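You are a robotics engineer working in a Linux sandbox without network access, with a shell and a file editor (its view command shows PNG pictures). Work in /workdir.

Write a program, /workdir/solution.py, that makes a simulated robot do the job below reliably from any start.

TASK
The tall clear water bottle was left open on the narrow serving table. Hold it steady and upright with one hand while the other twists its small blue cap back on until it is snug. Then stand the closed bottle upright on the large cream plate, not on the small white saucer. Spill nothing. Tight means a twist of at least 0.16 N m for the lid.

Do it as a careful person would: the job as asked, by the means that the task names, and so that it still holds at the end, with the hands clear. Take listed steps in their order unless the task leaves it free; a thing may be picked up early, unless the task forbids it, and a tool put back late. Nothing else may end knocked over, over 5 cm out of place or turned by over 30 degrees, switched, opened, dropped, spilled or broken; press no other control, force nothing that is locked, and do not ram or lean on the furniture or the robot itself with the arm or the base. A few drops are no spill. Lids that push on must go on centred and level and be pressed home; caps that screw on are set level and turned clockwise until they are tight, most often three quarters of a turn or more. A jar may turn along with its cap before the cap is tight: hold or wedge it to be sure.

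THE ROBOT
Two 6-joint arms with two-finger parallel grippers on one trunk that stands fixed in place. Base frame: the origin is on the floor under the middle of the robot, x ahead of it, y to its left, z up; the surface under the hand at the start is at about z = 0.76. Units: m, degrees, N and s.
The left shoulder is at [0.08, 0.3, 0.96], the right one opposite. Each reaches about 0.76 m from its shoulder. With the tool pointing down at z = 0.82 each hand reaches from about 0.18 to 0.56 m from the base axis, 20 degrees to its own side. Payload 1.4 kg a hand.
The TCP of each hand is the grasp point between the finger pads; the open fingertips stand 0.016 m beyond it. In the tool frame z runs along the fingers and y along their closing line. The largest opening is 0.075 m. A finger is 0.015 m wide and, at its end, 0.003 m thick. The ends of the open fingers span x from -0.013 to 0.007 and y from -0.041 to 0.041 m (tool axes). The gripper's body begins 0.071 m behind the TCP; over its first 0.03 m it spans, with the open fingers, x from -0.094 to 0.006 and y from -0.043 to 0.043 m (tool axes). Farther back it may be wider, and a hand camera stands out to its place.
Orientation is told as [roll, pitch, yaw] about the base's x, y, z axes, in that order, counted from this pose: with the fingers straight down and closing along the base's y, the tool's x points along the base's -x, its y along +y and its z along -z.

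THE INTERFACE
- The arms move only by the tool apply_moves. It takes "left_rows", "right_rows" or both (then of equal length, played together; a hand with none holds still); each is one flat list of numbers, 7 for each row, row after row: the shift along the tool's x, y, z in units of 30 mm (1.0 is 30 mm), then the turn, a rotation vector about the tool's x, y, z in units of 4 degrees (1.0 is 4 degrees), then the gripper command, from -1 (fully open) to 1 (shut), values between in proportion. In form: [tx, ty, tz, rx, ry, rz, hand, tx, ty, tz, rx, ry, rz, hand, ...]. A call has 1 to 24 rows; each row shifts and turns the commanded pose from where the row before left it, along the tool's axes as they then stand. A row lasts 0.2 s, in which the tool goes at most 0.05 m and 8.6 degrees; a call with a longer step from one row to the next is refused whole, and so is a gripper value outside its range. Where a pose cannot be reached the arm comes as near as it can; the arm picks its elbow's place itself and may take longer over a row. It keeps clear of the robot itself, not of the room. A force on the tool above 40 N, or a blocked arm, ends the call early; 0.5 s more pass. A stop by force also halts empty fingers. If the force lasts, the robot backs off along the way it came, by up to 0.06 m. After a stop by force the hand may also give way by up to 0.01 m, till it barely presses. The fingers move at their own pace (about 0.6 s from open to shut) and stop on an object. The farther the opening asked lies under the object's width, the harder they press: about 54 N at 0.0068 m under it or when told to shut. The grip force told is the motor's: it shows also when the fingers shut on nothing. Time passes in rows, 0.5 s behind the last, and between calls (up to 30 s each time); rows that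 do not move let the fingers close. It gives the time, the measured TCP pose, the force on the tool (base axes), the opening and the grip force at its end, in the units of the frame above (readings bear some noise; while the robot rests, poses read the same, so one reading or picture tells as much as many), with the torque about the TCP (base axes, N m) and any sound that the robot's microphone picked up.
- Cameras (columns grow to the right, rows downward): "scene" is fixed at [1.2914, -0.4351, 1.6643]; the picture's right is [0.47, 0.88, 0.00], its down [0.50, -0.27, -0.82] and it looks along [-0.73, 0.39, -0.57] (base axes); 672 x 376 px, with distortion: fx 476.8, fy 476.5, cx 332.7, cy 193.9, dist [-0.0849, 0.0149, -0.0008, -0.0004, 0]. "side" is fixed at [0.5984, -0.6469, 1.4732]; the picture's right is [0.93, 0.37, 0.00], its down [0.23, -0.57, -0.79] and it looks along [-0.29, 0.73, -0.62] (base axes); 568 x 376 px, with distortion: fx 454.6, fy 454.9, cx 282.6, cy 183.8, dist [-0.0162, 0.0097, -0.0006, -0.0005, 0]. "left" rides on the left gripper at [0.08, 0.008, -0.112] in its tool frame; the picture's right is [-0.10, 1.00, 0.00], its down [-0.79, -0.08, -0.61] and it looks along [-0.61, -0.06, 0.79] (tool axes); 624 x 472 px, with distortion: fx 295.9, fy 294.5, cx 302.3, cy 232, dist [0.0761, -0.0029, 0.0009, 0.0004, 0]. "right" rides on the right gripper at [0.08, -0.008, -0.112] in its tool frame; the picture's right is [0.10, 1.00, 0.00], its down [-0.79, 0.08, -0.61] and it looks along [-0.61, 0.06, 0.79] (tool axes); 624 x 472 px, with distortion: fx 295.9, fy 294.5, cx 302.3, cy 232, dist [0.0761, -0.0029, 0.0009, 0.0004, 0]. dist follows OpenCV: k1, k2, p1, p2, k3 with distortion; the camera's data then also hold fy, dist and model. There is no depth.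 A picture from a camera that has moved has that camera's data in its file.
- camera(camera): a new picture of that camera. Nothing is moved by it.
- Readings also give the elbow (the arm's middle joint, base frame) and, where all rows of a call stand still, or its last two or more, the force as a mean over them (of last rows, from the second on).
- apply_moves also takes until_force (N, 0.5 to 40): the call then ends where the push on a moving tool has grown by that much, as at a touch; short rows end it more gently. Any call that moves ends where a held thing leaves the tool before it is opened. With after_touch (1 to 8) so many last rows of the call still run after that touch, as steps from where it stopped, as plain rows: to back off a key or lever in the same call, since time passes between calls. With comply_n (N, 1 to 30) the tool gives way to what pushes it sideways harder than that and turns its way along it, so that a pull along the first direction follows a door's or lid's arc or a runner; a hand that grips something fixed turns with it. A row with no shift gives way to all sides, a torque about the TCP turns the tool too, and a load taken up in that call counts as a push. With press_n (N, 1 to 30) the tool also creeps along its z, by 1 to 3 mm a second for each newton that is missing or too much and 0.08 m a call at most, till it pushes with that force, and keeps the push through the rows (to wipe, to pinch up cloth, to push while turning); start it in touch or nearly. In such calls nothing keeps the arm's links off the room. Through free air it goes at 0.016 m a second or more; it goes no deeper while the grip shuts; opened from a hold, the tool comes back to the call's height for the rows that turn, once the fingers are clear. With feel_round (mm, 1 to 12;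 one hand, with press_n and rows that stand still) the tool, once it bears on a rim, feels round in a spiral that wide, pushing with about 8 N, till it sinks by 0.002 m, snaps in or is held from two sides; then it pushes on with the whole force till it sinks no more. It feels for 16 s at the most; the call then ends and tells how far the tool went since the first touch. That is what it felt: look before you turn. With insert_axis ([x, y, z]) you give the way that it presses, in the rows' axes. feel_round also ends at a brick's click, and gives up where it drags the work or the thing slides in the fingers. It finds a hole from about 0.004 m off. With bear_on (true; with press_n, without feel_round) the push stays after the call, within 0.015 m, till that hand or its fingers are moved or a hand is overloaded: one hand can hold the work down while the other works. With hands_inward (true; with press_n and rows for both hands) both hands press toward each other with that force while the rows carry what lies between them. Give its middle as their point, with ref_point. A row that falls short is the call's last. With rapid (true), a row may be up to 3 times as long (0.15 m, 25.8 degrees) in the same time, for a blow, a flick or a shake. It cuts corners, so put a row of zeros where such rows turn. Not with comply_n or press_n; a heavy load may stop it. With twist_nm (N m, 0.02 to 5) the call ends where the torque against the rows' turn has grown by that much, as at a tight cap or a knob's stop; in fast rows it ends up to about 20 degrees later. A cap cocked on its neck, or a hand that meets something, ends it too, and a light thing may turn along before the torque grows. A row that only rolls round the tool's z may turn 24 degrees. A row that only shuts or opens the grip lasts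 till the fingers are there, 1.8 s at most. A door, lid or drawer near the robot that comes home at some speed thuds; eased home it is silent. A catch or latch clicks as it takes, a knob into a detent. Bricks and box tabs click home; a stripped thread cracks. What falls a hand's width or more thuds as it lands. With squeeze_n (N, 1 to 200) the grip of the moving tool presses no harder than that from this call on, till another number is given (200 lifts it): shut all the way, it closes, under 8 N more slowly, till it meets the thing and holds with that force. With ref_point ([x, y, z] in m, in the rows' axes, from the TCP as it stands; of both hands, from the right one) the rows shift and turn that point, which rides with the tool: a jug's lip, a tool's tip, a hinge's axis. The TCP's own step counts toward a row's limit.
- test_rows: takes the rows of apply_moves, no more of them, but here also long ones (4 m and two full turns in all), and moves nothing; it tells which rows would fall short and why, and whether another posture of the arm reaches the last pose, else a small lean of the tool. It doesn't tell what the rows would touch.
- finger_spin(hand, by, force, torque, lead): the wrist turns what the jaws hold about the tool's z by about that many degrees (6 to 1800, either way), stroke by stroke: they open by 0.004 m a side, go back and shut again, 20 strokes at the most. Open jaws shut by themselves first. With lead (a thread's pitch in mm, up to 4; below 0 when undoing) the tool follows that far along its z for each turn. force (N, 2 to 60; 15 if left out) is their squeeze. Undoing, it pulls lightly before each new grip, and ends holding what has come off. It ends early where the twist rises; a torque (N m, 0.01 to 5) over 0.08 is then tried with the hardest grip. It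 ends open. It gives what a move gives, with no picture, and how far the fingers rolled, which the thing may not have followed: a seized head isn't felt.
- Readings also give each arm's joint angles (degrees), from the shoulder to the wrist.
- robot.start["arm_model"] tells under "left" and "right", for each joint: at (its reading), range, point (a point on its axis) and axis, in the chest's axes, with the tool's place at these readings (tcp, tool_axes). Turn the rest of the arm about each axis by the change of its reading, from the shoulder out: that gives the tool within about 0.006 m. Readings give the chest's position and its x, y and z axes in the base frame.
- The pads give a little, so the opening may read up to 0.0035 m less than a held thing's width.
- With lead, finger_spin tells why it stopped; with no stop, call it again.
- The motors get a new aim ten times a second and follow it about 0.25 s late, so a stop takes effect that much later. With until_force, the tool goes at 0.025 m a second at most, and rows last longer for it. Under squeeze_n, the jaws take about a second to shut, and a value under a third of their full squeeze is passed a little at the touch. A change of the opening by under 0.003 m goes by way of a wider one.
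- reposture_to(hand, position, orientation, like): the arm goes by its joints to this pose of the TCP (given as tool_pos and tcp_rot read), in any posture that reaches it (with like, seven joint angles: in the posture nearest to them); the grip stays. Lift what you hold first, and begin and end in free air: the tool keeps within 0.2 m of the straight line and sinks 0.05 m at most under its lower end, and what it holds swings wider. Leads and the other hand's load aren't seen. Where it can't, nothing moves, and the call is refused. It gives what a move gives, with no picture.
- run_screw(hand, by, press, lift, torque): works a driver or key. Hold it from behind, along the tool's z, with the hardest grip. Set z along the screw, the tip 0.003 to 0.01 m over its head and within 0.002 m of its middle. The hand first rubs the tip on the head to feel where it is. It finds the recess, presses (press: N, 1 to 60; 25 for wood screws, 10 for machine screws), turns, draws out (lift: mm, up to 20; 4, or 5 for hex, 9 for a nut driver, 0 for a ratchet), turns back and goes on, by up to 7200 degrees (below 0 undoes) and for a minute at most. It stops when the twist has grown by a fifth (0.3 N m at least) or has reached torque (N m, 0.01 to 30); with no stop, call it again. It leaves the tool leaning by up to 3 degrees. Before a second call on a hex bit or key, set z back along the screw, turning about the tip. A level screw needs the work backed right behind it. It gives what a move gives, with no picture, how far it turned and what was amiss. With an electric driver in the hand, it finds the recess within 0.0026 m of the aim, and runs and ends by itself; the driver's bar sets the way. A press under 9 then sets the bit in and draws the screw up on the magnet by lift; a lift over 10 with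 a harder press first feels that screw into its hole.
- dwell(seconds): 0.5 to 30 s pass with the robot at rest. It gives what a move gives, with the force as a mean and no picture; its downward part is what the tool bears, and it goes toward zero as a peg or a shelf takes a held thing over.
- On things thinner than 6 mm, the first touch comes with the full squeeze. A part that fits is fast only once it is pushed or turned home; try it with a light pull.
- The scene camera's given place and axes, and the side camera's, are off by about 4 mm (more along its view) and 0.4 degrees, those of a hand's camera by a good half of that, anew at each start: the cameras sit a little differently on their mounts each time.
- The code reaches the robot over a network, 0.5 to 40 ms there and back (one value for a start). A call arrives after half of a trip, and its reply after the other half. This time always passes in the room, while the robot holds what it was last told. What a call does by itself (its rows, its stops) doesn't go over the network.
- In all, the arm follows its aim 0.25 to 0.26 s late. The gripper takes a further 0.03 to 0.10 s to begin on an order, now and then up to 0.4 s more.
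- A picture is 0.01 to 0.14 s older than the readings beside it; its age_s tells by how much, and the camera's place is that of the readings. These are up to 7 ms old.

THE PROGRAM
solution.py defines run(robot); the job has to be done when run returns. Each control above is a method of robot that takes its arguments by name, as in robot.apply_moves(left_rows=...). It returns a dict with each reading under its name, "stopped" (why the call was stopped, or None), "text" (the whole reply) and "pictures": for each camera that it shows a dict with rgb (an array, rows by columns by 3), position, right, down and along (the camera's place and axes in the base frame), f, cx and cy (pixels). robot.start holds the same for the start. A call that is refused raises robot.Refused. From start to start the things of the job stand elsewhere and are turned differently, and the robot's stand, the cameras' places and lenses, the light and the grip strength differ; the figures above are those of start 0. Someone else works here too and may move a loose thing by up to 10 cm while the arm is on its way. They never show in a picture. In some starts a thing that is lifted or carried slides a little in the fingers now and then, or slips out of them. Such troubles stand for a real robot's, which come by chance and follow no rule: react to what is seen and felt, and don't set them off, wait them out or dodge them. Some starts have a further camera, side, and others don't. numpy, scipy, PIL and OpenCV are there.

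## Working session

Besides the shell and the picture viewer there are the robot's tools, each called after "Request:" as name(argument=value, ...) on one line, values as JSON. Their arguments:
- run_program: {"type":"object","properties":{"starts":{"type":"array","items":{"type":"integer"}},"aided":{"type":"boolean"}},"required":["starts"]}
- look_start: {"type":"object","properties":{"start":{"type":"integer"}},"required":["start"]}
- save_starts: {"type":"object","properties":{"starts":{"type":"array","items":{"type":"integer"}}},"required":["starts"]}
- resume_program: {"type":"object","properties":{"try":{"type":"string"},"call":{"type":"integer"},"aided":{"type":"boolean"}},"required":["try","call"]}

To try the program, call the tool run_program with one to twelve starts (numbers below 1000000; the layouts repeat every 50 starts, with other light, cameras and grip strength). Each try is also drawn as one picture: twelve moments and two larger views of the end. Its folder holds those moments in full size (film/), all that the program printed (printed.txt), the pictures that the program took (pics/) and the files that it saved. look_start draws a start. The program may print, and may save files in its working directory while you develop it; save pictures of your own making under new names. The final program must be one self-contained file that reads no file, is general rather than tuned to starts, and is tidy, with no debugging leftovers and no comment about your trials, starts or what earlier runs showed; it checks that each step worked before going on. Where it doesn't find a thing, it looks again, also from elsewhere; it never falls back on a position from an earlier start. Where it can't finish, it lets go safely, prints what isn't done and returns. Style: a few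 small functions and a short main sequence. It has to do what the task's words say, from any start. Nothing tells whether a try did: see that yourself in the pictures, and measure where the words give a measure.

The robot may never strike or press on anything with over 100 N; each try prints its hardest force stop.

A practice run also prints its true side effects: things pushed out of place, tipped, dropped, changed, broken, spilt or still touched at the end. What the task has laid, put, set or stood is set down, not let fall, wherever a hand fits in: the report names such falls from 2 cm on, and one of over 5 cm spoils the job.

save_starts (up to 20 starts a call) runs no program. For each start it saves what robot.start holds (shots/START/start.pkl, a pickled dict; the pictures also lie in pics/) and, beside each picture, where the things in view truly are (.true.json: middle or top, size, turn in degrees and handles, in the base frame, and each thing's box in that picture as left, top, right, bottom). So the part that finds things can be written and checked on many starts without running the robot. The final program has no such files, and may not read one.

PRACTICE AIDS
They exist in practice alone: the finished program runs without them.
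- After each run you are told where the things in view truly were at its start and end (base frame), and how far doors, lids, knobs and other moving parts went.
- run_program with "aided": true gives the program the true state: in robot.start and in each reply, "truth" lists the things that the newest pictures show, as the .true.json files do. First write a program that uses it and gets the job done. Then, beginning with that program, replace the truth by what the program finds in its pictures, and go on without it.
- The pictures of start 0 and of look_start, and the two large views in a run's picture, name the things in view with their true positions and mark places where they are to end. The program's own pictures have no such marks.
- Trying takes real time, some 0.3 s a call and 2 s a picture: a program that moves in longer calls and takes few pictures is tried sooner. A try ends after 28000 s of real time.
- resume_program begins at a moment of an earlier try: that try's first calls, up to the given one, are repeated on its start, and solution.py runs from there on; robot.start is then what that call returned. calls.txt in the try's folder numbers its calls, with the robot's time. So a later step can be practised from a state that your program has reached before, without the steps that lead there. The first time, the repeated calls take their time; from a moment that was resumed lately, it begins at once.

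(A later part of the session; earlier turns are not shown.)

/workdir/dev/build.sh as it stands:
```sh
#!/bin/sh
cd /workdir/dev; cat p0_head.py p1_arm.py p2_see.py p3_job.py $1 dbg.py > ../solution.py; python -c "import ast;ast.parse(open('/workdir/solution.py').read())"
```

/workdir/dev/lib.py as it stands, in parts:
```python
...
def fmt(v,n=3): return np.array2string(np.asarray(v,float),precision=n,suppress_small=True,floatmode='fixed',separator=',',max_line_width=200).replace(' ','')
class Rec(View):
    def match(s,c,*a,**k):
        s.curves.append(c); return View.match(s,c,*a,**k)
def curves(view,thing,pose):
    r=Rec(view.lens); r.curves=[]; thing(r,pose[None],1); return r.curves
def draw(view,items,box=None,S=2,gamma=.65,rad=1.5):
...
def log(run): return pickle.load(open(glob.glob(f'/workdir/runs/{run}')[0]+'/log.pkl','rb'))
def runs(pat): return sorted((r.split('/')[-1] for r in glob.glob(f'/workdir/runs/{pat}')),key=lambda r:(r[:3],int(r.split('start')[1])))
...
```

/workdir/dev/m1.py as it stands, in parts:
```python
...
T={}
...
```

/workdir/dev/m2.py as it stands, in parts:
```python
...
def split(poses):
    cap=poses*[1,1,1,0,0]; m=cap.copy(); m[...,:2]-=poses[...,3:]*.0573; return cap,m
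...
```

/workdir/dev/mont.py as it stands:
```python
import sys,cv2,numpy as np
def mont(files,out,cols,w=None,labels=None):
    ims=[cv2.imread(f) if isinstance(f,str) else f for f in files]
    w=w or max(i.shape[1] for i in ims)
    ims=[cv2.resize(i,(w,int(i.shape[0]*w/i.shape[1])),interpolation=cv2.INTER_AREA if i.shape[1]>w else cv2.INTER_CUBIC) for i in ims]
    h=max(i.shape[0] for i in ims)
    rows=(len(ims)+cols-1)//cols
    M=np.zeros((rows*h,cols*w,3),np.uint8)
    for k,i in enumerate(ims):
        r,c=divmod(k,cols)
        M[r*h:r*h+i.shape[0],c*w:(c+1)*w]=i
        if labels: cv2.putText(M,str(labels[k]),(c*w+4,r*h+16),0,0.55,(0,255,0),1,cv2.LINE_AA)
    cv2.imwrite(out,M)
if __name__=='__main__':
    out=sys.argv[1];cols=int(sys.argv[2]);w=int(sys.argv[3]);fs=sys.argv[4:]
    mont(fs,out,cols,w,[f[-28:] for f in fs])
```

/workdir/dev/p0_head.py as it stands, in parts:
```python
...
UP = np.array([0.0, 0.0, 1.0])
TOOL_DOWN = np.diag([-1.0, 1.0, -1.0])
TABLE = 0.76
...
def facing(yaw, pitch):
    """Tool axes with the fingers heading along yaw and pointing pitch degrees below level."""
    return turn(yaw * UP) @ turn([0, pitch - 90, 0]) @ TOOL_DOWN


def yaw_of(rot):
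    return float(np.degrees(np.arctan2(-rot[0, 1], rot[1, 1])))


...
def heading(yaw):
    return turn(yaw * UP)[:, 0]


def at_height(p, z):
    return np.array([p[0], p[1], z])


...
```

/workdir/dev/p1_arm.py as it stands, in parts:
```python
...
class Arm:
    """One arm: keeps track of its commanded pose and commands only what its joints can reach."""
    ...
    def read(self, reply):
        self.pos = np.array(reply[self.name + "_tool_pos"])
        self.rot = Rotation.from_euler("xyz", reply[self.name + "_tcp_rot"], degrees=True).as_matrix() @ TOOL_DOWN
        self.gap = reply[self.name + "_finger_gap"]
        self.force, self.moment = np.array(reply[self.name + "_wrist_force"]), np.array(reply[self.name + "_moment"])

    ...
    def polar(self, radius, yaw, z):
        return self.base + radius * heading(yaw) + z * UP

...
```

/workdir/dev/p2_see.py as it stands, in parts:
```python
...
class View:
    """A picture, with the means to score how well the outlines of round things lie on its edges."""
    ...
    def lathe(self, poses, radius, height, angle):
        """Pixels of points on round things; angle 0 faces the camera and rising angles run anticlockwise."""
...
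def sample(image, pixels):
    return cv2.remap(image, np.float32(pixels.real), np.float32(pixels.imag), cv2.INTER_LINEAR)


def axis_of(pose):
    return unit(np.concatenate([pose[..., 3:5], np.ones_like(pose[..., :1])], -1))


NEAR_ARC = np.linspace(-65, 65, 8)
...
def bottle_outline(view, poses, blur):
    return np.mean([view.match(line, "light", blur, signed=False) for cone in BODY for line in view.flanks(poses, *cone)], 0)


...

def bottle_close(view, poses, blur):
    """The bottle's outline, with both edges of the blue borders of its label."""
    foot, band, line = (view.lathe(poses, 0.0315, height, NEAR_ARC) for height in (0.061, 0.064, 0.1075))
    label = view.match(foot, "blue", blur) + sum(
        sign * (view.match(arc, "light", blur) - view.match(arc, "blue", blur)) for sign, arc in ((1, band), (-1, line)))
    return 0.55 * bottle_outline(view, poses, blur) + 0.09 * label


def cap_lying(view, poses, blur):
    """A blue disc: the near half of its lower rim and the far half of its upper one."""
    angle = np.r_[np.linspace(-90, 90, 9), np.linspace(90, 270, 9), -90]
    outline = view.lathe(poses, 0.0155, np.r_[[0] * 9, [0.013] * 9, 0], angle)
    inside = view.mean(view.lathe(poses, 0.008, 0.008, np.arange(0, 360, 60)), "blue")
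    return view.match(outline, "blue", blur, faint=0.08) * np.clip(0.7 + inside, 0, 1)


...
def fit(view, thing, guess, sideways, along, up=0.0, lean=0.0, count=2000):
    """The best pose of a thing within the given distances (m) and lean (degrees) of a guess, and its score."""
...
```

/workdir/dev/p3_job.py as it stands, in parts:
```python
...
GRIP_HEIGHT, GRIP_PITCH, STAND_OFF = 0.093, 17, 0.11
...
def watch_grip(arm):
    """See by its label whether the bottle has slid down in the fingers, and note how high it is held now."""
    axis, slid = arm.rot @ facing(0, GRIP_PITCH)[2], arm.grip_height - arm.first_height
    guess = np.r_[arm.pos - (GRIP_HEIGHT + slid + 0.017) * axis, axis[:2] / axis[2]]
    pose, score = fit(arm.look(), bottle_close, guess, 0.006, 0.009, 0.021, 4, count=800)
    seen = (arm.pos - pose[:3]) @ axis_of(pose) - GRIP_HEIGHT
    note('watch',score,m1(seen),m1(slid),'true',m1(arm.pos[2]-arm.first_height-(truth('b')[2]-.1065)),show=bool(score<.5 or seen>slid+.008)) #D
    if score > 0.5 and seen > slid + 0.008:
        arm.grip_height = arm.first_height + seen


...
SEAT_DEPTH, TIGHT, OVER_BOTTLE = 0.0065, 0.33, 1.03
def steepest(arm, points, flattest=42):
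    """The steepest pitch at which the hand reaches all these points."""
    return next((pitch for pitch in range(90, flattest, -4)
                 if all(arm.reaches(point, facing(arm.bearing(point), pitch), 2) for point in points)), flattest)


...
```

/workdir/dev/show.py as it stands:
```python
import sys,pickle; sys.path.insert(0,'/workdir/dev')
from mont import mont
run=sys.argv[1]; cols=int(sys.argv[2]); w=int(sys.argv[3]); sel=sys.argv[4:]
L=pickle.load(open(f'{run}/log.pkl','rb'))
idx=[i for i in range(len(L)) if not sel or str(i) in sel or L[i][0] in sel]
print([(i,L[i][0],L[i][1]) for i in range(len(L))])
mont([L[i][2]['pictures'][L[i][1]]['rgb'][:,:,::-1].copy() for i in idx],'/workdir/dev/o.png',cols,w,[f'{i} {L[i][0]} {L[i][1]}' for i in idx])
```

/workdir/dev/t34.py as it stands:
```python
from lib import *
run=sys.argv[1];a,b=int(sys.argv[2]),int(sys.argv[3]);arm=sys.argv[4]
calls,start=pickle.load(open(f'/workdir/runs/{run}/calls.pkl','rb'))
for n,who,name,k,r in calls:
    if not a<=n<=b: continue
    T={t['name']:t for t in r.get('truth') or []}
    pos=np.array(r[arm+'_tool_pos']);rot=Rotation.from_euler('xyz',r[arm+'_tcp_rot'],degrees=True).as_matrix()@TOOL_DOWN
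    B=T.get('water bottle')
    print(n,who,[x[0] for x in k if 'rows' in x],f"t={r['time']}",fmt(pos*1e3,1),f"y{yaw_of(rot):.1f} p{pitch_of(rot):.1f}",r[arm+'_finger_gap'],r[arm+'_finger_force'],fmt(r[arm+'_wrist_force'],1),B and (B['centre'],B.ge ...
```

View /workdir/dev/o.png

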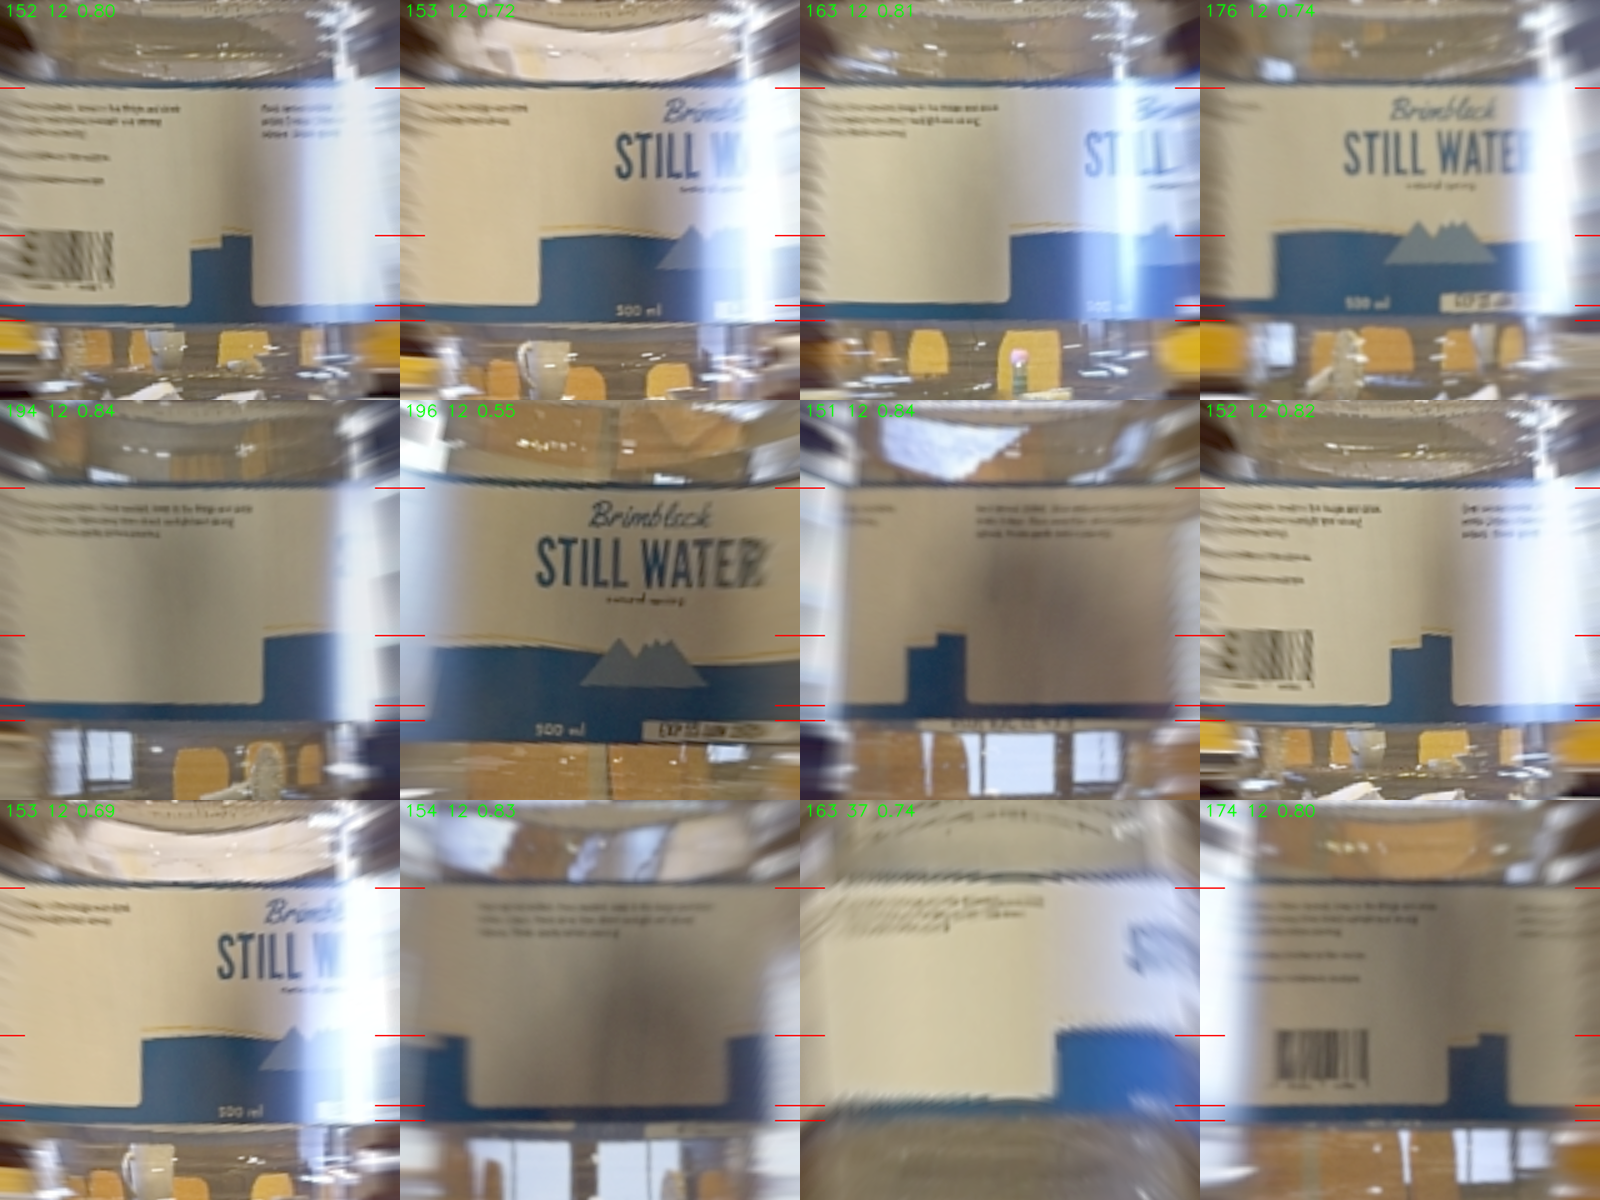

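```bash
cd /workdir/dev; cat > t40.py <<'E'
from lib import *
exec(open('p3_job.py').read())
old=bottle_close
ARC=np.linspace(-65,65,11)
def new(view, poses, blur):
    def border(height, blur):
        arc = view.lathe(poses, 0.0315, height, ARC)
        return view.match(arc, "light", blur) - view.match(arc, "blue", blur)
    foot = view.match(view.lathe(poses, 0.0315, 0.061, ARC), "blue", blur)
    label = 1.5*foot + np.minimum(border(0.064, blur).clip(0)*.8 + border(0.0775, max(blur,2)).clip(0)*1.2,1.6) - border(0.108, blur)
    return 0.55 * bottle_outline(view, poses, blur) + 0.09 * label
ims=[];lab=[];seen=set();S=[]
for run in runs('04[1]_*')+runs('03*')+runs('02*')+runs('01*'):
  try: L=log(run)
  except Exception: continue
  st=run.split('start')[1]
  if st in seen: continue
  ids=[i for i,(w,c,r) in enumerate(L) if w=='take_bottle' and c in('left','right') and 'T' in r and 'water bottle' in r['T']]
  if len(ids)<4: continue
  seen.add(st)
  for i in ids[1:4]:
    who,cam,r=L[i]
    v=View(r['pictures'][cam]); T=r['T']['water bottle']; foot=np.array(T['centre'])-[0,0,.1065]
    if np.linalg.norm(v.origin-foot)>.33: continue
    p0,s0=fit(v,old,np.r_[foot,0,0],.04,.04,.045,7,count=4000)
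    p1,s1=fit(v,new,np.r_[foot,0,0],.04,.04,.045,7,count=4000)
    mid=lambda p:p[:3]+.093*axis_of(p)
    d=np.linalg.norm(mid(p0)-mid(p1))*1e3
    print(run,i,f"{s0:.2f} {s1:.2f} d {d:.1f}",fmt((mid(p1)-foot-[0,0,.093])*1e3,0),fmt(np.degrees(p1[3:]),1),flush=True)
    if d>4 or s1<.62:
      for pose,sc in((p0,s0),(p1,s1)):
        H,A=np.mgrid[0.125:0.045:-0.00025,-100:100:0.625]
        px=v.lathe(pose[None],0.0315,H.ravel(),A.ravel()).reshape(H.shape)
        im=sample(v.lens['rgb'],px)[:,:,::-1].copy(); im=(255*(im/255)**.6).astype(np.uint8)
        for h in (0.061,0.064,0.078,0.108): y=int((0.125-h)/0.00025); im[y,:40]=(0,0,255); im[y,-40:]=(0,0,255)
        ims.append(im); lab.append(f"{run[-3:]} {i} {sc:.2f}")
mont(ims[:30],'o.png',6,260,lab[:30])
E
timeout 570 python t40.py
```

```text
041_start152 10 0.86 0.90 d 0.9 [-5.,0.,5.] [1.2,-3.0]
041_start152 11 0.80 0.85 d 1.2 [-5.,1.,3.] [2.7,-2.3]
041_start152 12 0.80 0.84 d 0.5 [-4.,2.,3.] [1.5,-2.7]
041_start153 10 0.65 0.75 d 0.2 [3.,8.,-33.] [5.4,-5.9]
041_start153 11 0.72 0.82 d 0.9 [10.,2.,-35.] [7.8,-5.5]
041_start153 12 0.72 0.81 d 0.8 [11.,2.,-31.] [7.4,-4.9]
041_start163 10 0.85 0.90 d 1.3 [6.,-7.,-7.] [-1.3,2.6]
041_start163 11 0.81 0.86 d 1.2 [5.,-4.,-8.] [-1.5,3.2]
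041_start163 12 0.81 0.86 d 0.8 [5.,-2.,-6.] [-1.6,2.7]
041_start176 10 0.71 0.85 d 4.2 [-18.,-16.,3.] [8.3,-1.4]
041_start176 11 0.70 0.84 d 1.5 [-18.,-14.,4.] [2.4,-1.0]
041_start176 12 0.74 0.85 d 0.6 [-17.,-12.,8.] [1.3,-0.9]
041_start194 10 0.80 0.86 d 1.9 [-12.,-10.,7.] [-1.8,3.2]
041_start194 11 0.85 0.88 d 1.9 [-12.,-8.,4.] [3.2,1.8]
041_start194 12 0.84 0.86 d 2.0 [-11.,-8.,5.] [2.5,2.0]
041_start196 10 0.66 0.82 d 8.7 [-3.,-9.,7.] [2.4,-1.6]
041_start196 11 0.64 0.77 d 1.0 [-10.,-4.,5.] [3.5,-2.3]
041_start196 12 0.59 0.71 d 6.3 [-4.,-9.,7.] [2.3,-1.5]
031_start150 10 0.79 0.84 d 0.9 [-1.,-5.,17.] [1.8,4.2]
031_start150 11 0.82 0.85 d 0.3 [-6.,-2.,17.] [-0.0,5.6]
031_start150 12 0.82 0.86 d 0.4 [-7.,-3.,16.] [0.4,4.6]
031_start151 10 0.80 0.84 d 5.2 [-4.,-6.,17.] [-1.4,-0.0]
031_start151 11 0.85 0.87 d 2.7 [-9.,-3.,16.] [-1.2,0.1]
031_start151 12 0.85 0.87 d 3.0 [-8.,-4.,16.] [-1.5,0.1]
031_start154 10 0.79 0.83 d 0.7 [3.,-4.,9.] [1.1,1.2]
031_start154 11 0.82 0.86 d 0.4 [0.,-3.,11.] [-1.4,3.5]
031_start154 12 0.84 0.88 d 0.6 [-1.,-4.,11.] [-0.5,2.1]
031_start155 10 0.81 0.85 d 0.9 [1.,-10.,12.] [-2.6,0.1]
031_start155 11 0.87 0.89 d 3.0 [-2.,-9.,12.] [-1.8,-0.9]
031_start155 12 0.81 0.84 d 1.9 [-1.,-9.,11.] [-1.7,-0.7]
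039_start174 10 0.78 0.82 d 0.2 [-0.,0.,-6.] [-0.6,-2.8]
039_start174 11 0.80 0.84 d 0.9 [6.,-1.,-5.] [0.8,-2.8]
039_start174 12 0.80 0.83 d 2.4 [5.,0.,-4.] [1.4,-3.2]
011_start102 10 0.84 0.87 d 1.4 [-4.,-5.,4.] [1.0,-3.6]
011_start102 11 0.82 0.85 d 0.9 [-4.,-4.,2.] [2.5,-2.6]
011_start102 12 0.81 0.84 d 0.9 [-4.,-3.,2.] [2.5,-2.5]
011_start105 10 0.85 0.88 d 0.5 [-3.,-6.,14.] [-1.3,-1.4]
011_start105 11 0.84 0.89 d 2.2 [-5.,-9.,15.] [-2.8,-0.2]
011_start105 12 0.86 0.89 d 2.5 [-6.,-7.,14.] [-2.0,0.2]
011_start128 10 0.81 0.84 d 1.0 [5.,4.,-34.] [4.7,-1.1]
011_start128 11 0.84 0.88 d 1.0 [11.,-0.,-33.] [5.3,-1.7]
011_start128 12 0.77 0.81 d 1.9 [14.,1.,-28.] [6.2,-0.9]
011_start133 10 0.74 0.81 d 0.2 [-7.,-11.,31.] [-0.2,5.4]
011_start133 11 0.79 0.84 d 0.9 [-14.,-7.,30.] [-2.6,6.7]
011_start133 12 0.71 0.77 d 4.6 [-13.,-6.,27.] [1.0,4.9]
```

View /workdir/dev/o.png

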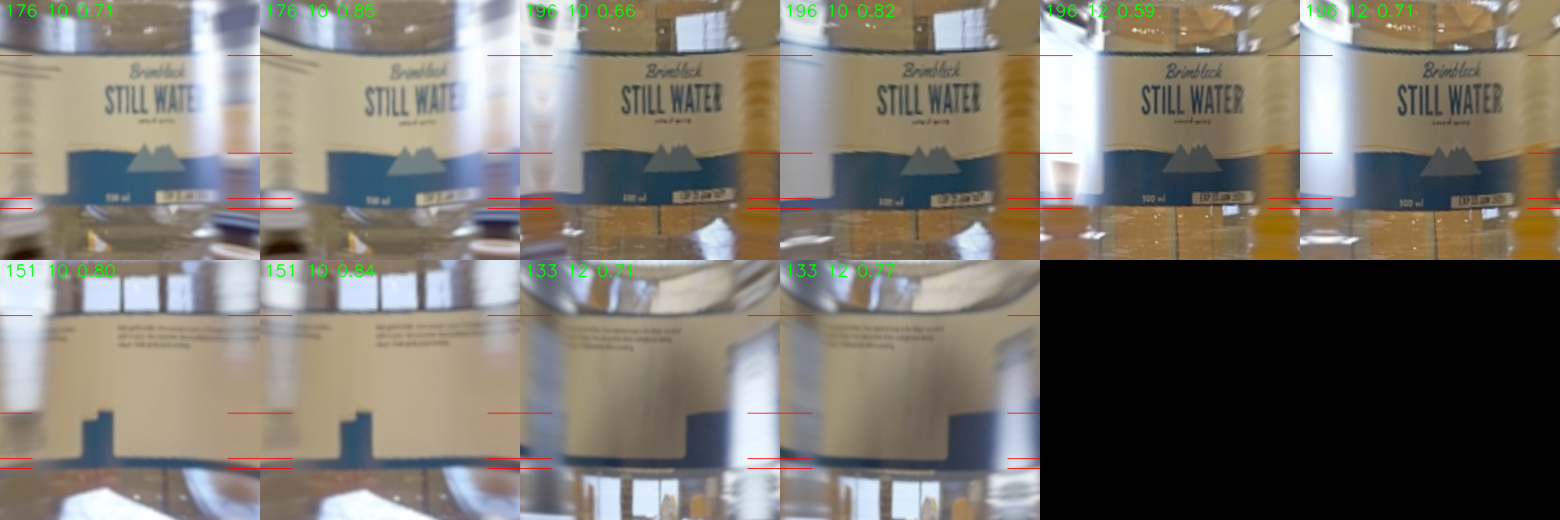

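```bash
cd /workdir/dev; python - <<'E'
s=open('p2_see.py').read()
a=s.index('def bottle_close'); b=s.index('def cap_lying')
s=s[:a]+'''def bottle_close(view, poses, blur):
    """The bottle's outline and its label: a blue border, low at the back and high in front, and a blue line on top."""
    def border(height, blur):
        arc = view.lathe(poses, 0.0315, height, NEAR_ARC)
        return view.match(arc, "light", blur) - view.match(arc, "blue", blur)

    foot = view.match(view.lathe(poses, 0.0315, 0.061, NEAR_ARC), "blue", blur)
    inner = np.minimum(0.8 * border(0.064, blur).clip(0) + 1.2 * border(0.0775, max(blur, 2)).clip(0), 1.6)
    return 0.55 * bottle_outline(view, poses, blur) + 0.09 * (1.5 * foot + inner - border(0.108, blur))


'''+s[b:]
open('p2_see.py','w').write(s)
E
cat > t38.py <<'E'
from lib import *
import re
exec(open('p3_job.py').read())
ims=[];lab=[]
for run in runs(sys.argv[1]):
  L=log(run); N={int(m[1]):(float(m[2]),float(m[3]),float(m[4]),float(m[5])) for m in re.finditer(r'p(\d+)\] watch (\S+) (\S+) (\S+) true (\S+)',open(f'../runs/{run}/notes.txt').read())}
  out=[]
  for i,(who,cam,r) in enumerate(L):
    if who!='watch_grip': continue
    v=View(r['pictures'][cam]); rep=r['reply']
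    pos=np.array(rep[cam+'_tool_pos']);rot=Rotation.from_euler('xyz',rep[cam+'_tcp_rot'],degrees=True).as_matrix()@TOOL_DOWN
    axis=rot@facing(0,GRIP_PITCH)[2]
    guess=np.r_[pos-(GRIP_HEIGHT+N[i][2]/1e3+.015)*axis,axis[:2]/axis[2]]
    pose,sc=fit(v,bottle_close,guess,.006,.014,.025,5,count=1200)
    s=((pos-pose[:3])@axis_of(pose)-GRIP_HEIGHT)*1e3
    dep=(pose[:3]+(GRIP_HEIGHT+s/1e3)*axis_of(pose)-pos)@heading(yaw_of(rot))*1e3
    out.append(f"{i}:{sc:.2f} {s:.0f}/{N[i][3]:.0f} d{dep:.0f}")
    if sc<.6 or abs(s-N[i][3])>7:
      ims.append(draw(v,[(curves(v,bottle_close,pose),(0,255,0))],(140,0,480,400),S=2,rad=3)); lab.append(f"{run[-3:]} {i} {sc:.2f} {s:.0f}")
  print(run,' | '.join(out),flush=True)
mont(ims[:15],'o.png',5,320,lab[:15])
E
timeout 550 python t38.py '041*'
```

```text
041_start152 13:0.69 0/1 d1 | 14:0.71 4/5 d-0 | 15:0.71 4/5 d-0 | 16:0.71 4/5 d0 | 17:0.73 5/6 d-0 | 44:0.69 2/3 d4 | 45:0.71 1/2 d4 | 46:0.71 0/1 d5 | 47:0.66 1/2 d5 | 48:0.64 0/1 d6 | 49:0.66 1/-1 d5 | 50:0.60 0/-0 d6 | 51:0.67 0/-1 d5 | 52:0.66 1/-2 d4 | 53:0.64 2/-2 d3 | 54:0.64 1/-2 d4 | 55:0.70 2/-2 d2 | 56:0.70 2/-2 d2
041_start153 13:0.62 -1/6 d-1 | 14:0.61 -2/6 d-0 | 15:0.64 -2/6 d-0 | 16:0.60 -2/7 d-0 | 17:0.61 -1/7 d-1 | 45:0.75 4/2 d1 | 61:0.76 6/4 d1 | 62:0.71 5/2 d1 | 63:0.71 5/1 d1 | 64:0.65 5/-0 d2 | 65:0.64 6/-1 d1 | 66:0.67 6/-2 d0 | 67:0.66 6/-3 d1 | 68:0.69 6/-4 d-0 | 69:0.67 7/-6 d1 | 70:0.69 7/-6 d-1
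041_start163 13:0.68 -2/2 d3 | 14:0.63 -2/1 d2 | 15:0.67 -2/1 d2 | 16:0.63 -3/0 d3 | 49:0.66 -1/0 d2 | 50:0.66 -0/1 d2 | 51:0.68 -0/1 d2 | 52:0.74 -1/1 d3 | 53:0.74 -1/1 d3 | 54:0.72 -1/2 d4 | 55:0.69 -0/2 d3 | 56:0.70 -0/1 d3 | 57:0.67 -0/2 d2 | 58:0.72 -0/2 d4 | 59:0.74 -1/1 d3 | 60:0.69 -0/2 d3 | 61:0.73 -0/1 d4 | 62:0.74 0/1 d3 | 63:0.76 0/1 d3 | 64:0.77 -0/0 d3 | 65:0.77 -0/1 d3 | 66:0.73 0/0 d2
041_start176 13:0.54 -4/2 d6 | 14:0.58 -4/1 d6 | 15:0.48 35/42 d-3 | 16:0.60 39/41 d-6 | 17:0.59 38/41 d-9 | 18:0.53 35/40 d-5 | 19:0.68 38/40 d-8 | 20:0.60 40/42 d-7 | 21:0.55 42/42 d-8 | 22:0.54 41/42 d-9 | 48:0.65 -2/3 d2 | 49:0.67 3/7 d2 | 50:0.68 3/6 d3 | 51:0.72 8/12 d2 | 52:0.73 8/12 d1 | 53:0.71 8/12 d3 | 54:0.70 8/11 d1 | 55:0.65 8/11 d2 | 56:0.66 8/11 d2 | 57:0.65 8/10 d2 | 58:0.65 8/10 d2
041_start194 13:0.67 -1/2 d3 | 14:0.68 -1/2 d2 | 15:0.64 -1/0 d3 | 16:0.59 -2/-0 d2 | 17:0.66 -1/-1 d2 | 18:0.66 -2/-1 d3 | 19:0.60 -2/-2 d4 | 20:0.63 -1/-1 d2 | 21:0.63 -2/-2 d2 | 22:0.69 -1/-2 d3 | 23:0.65 -1/-2 d2 | 24:0.63 -2/-2 d4 | 25:0.66 -2/-1 d3 | 26:0.57 -3/-2 d4 | 27:0.63 -2/-2 d2 | 54:0.74 -2/2 d2 | 55:0.71 -2/1 d2 | 56:0.75 -2/0 d2 | 57:0.77 -2/-1 d2 | 58:0.77 -1/-1 d1 | 59:0.74 -2/-2 d1
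041_start196 14:0.61 5/1 d-11 | 15:0.59 5/1 d-11 | 16:0.65 5/0 d-11 | 17:0.66 6/-1 d-10
```

View /workdir/dev/o.png

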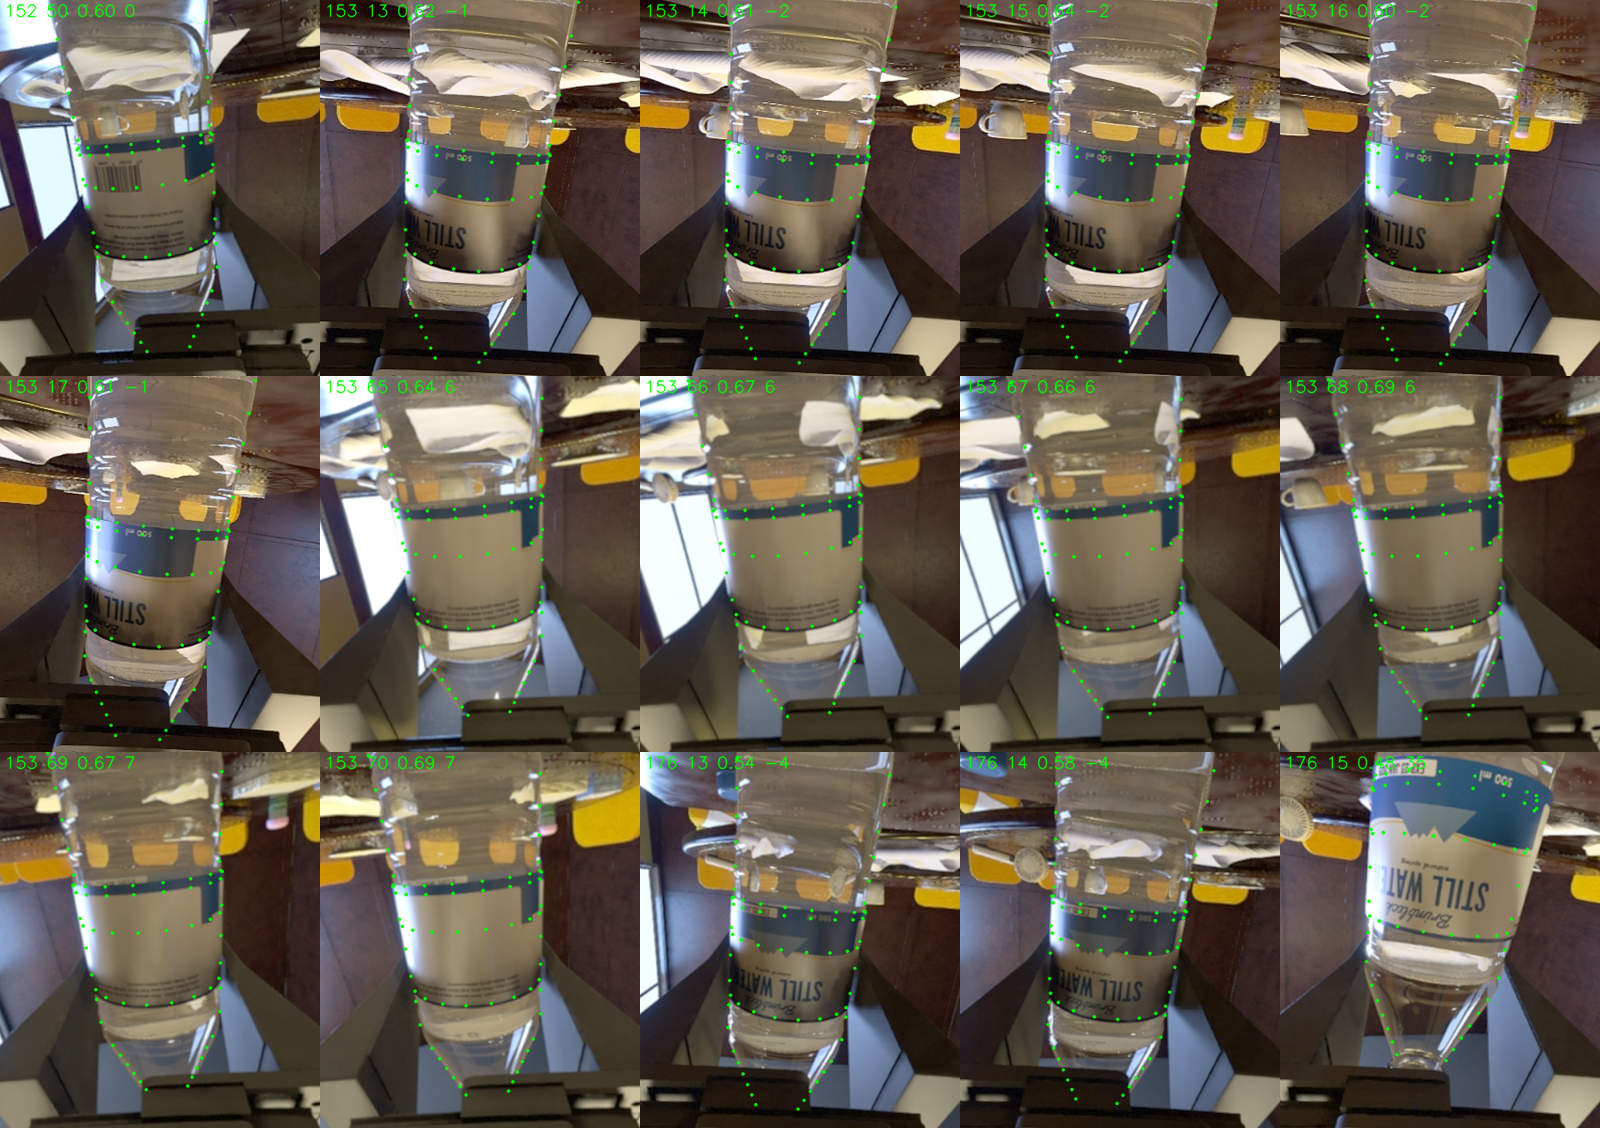

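```bash
cd /workdir/dev; python - <<'E'
s=open('p3_job.py').read()
s=s.replace("(GRIP_HEIGHT + slid + 0.017) * axis","(GRIP_HEIGHT + slid + 0.019) * axis").replace("guess, 0.006, 0.009, 0.021, 4, count=800)","guess, 0.006, 0.014, 0.027, 5, count=1200)").replace("if score > 0.5 and seen > slid + 0.008","if score > 0.45 and seen > slid + 0.008")
open('p3_job.py','w').write(s)
E
python show.py ../runs/041_start196 3 520 18 24 30 72 73 75 79 80 81 >/dev/null; python t34.py 041_start196 56 80 right | cut -c1-200
```

```text
56 take_cap ['r'] t=70.9 [293.8,-385.9,1079.4] y-20.1 p70.4 0.0749 0.2 [1.2,-1.6,2.3] ([0.399, 0.093, 0.867], 1) 
57 take_cap ['r'] t=76.5 [558.9,-136.1,946.7] y17.9 p58.7 0.0749 0.1 [-11.4,-2.7,-3.3] ([0.399, 0.093, 0.867], 1) 
58 take_cap ['r'] t=79.6 [577.1,19.1,866.2] y31.6 p57.7 0.0749 0.1 [5.7,2.8,-2.1] ([0.399, 0.093, 0.867], 1) 
60 park ['r'] t=81.1 [576.5,19.0,901.2] y31.7 p55.6 0.0749 0.1 [-5.3,-3.3,-3.1] ([0.399, 0.093, 0.867], 1) 
61 park ['r'] t=83.2 [532.3,-7.4,1004.8] y31.7 p56.2 0.0749 0.1 [7.8,5.0,1.0] ([0.399, 0.093, 0.867], 1) 
62 park ['r'] t=87.7 [297.3,-385.9,1079.5] y-19.9 p69.7 0.0749 0.1 [3.2,-0.4,3.4] ([0.399, 0.093, 0.867], 1) 
65 park ['r'] t=91.5 [236.1,-123.5,1079.1] y44.6 p62.6 0.0749 0.0 [2.1,1.0,2.3] ([0.399, 0.093, 0.867], 1) 
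67 park ['r'] t=93.8 [305.0,-255.2,1079.2] y10.3 p70.0 0.0749 0.1 [-3.7,-0.6,-4.9] ([0.4, 0.093, 0.867], 1) 
69 park ['r'] t=96.1 [286.5,-404.2,1079.1] y-24.3 p72.0 0.0749 0.0 [-2.0,1.6,-3.8] ([0.4, 0.093, 0.867], 1) 
71 park ['r'] t=98.1 [294.1,-386.2,1079.4] y-20.2 p70.5 0.0749 0.1 [0.9,-0.8,1.6] ([0.4, 0.093, 0.867], 1) 
72 take_cap ['r'] t=99.2 [294.1,-386.0,1079.4] y-20.1 p70.5 0.0749 0.0 [1.7,-1.9,1.5] ([0.4, 0.093, 0.867], 1) 
73 take_cap ['r'] t=105.0 [570.9,-134.0,946.4] y17.9 p58.7 0.0749 0.1 [-11.8,-4.7,-3.1] ([0.4, 0.093, 0.867], 1) 
74 take_cap ['r'] t=108.1 [586.6,21.7,876.7] y31.2 p54.9 0.0749 0.0 [6.5,4.5,-0.1] ([0.4, 0.093, 0.867], 1) 
76 take_cap ['r'] t=110.4 [625.9,78.8,832.5] y31.9 p41.5 0.0749 0.0 [-2.3,-3.0,0.4] ([0.4, 0.093, 0.867], 1) 
77 take_cap ['r'] t=111.2 [627.7,81.6,842.8] y31.6 p40.3 0.0749 0.0 [-11.8,-8.0,0.9] ([0.4, 0.093, 0.867], 1) 
78 take_cap ['r'] t=111.9 [624.0,80.2,832.0] y31.7 p41.6 0.0749 0.2 [-16.0,-12.0,0.5] ([0.4, 0.093, 0.867], 1) 
79 take_cap ['r'] t=112.9 [622.2,77.9,824.0] y31.5 p42.6 0.0749 0.1 [-3.3,-2.1,-1.2] ([0.4, 0.093, 0.867], 1) 
80 park ['r'] t=114.0 [622.2,78.3,852.7] y31.4 p41.6 0.0749 0.1 [8.0,5.9,-0.4] ([0.4, 0.093, 0.867], 1) 
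```

View /workdir/dev/o.png

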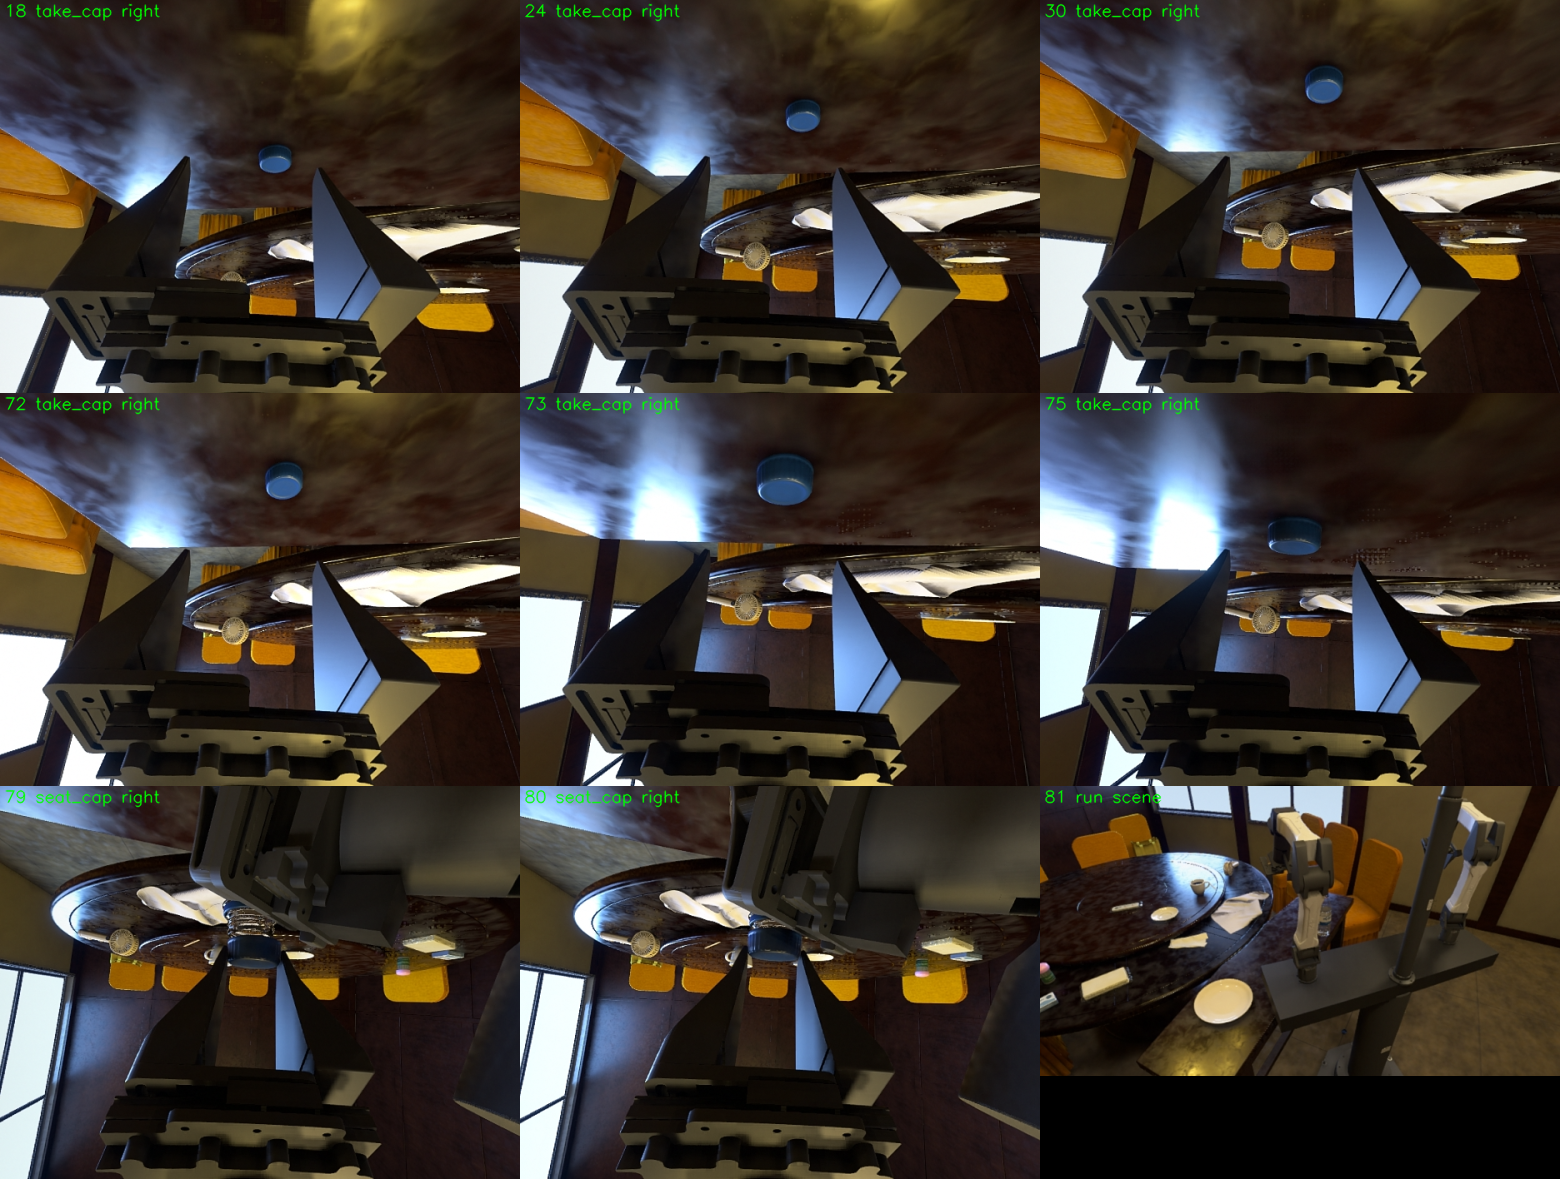

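```bash
cd /workdir/dev; cat > t41.py <<'E'
import glob,re,sys
import numpy as np
for f in sorted(glob.glob(f'../runs/{sys.argv[1]}/notes.txt')):
    s=open(f).read()
    p=re.findall(r'cap hover (\d+)',s); r=[float(x) for x in re.findall(r'rest (\S+)',s)]; n=[float(x) for x in re.findall(r'neck_open (\S+)',s)]; c=[float(x) for x in re.findall(r'neck_capped (\S+)',s)]
    h=[float(x) for x in re.findall(r'in hand (\S+)',s)]
    if r or n: print(f.split('/')[2],'pitch',p[-1:], 'rest',len(r),min(r,default=0),'open',min(n,default=0),'capped',min(c,default=0),'hand',min(h,default=0),re.findall(r'ranges .*',s)[:1])
E
python t41.py '0[34]*'; cat > t42.py <<'E'
from lib import *
exec(open('p3_job.py').read())
class R: pass
r=R(); r.start=pickle.load(open('../runs/041_start196/calls.pkl','rb'))[1]
a=Arm(r,'right')
for rad in np.arange(.3,.76,.03):
    foot=a.polar(rad,20,TABLE)
    print(round(rad,2),'table',steepest(a,[foot+.015*(UP+heading(20)),foot+.08*UP],10),'hover',steepest(a,[foot+.13*UP-.04*heading(20)],10),'over',steepest(a,[at_height(foot+.015*heading(20),OVER_BOTTLE)],10),'mouth',steepest(a,[at_height(foot,.985)],10))
E
timeout 300 python t42.py
```

```text
031_start150 pitch ['66'] rest 2 0.68 open 0.72 capped 0.7 hand 0.65 ['ranges 66 [94.000,-26.000] 18.79']
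031_start152 pitch ['62'] rest 1 0.69 open 0.71 capped 0.67 hand 0.68 ['ranges 66 [77.000,-33.000] 17.17']
031_start153 pitch ['74'] rest 3 0.52 open 0.65 capped 0.63 hand 0.45 ['ranges 84 [84.000,-56.000] 8.08']
031_start154 pitch ['62'] rest 1 0.64 open 0.73 capped 0.57 hand 0.62 ['ranges 66 [85.000,-35.000] 17.56']
031_start155 pitch ['78'] rest 2 0.53 open 0.65 capped 0.63 hand 0.59 ['ranges 84 [102.000,-38.000] 5.54']
039_start151 pitch ['78'] rest 1 0.56 open 0.67 capped 0.59 hand 0.54 ['ranges 84 [90.000,-45.000] -55.13']
039_start152 pitch ['62'] rest 4 0.66 open 0.71 capped 0.65 hand 0.65 ['ranges 66 [79.000,-1.000] -44.56']
039_start153 pitch ['74'] rest 4 0.53 open 0.66 capped 0.58 hand 0.47 ['ranges 78 [82.000,-33.000] -51.83']
039_start154 pitch ['62'] rest 1 0.67 open 0.72 capped 0.63 hand 0.58 ['ranges 66 [85.000,5.000] -42.43']
039_start174 pitch ['42'] rest 2 0.44 open 0.55 capped 0.22 hand 0.52 ['ranges 42 [85.000,35.000] -22.2']
041_start152 pitch ['62'] rest 1 0.66 open 0.72 capped 0.68 hand 0.65 ['ranges 66 [72.000,2.000] -42.94']
041_start153 pitch ['74'] rest 3 0.57 open 0.68 capped 0.59 hand 0.49 ['ranges 84 [68.000,-42.000] -51.8']
041_start163 pitch ['46'] rest 2 0.5 open 0.62 capped 0.53 hand 0.5 ['ranges 42 [71.000,1.000] -54.88']
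041_start176 pitch ['78'] rest 2 0.66 open 0.64 capped 0.75 hand 0.76 ['ranges 90 [72.000,-58.000] -55.44']
041_start194 pitch ['78'] rest 4 0.5 open 0.66 capped 0.63 hand 0.55 ['ranges 90 [57.000,-33.000] -68.31']
041_start196 pitch ['42'] rest 2 0.3 open 0.42 capped 0 hand 0.49 []
0.3 table 90 hover 90 over 82 mouth 90
0.33 table 90 hover 90 over 78 mouth 90
0.36 table 90 hover 90 over 78 mouth 86
0.39 table 90 hover 90 over 74 mouth 82
0.42 table 90 hover 90 over 70 mouth 82
0.45 table 90 hover 90 over 66 mouth 78
0.48 table 86 hover 90 over 62 mouth 70
0.51 table 78 hover 86 over 58 mouth 66
0.54 table 70 hover 78 over 50 mouth 58
0.57 table 66 hover 70 over 46 mouth 54
0.6 table 58 hover 66 over 38 mouth 46
0.63 table 50 hover 58 over 34 mouth 42
0.66 table 42 hover 50 over 26 mouth 34
0.69 table 34 hover 46 over 18 mouth 26
0.72 table 22 hover 38 over 10 mouth 18
0.75 table 10 hover 30 over 10 mouth 10
```

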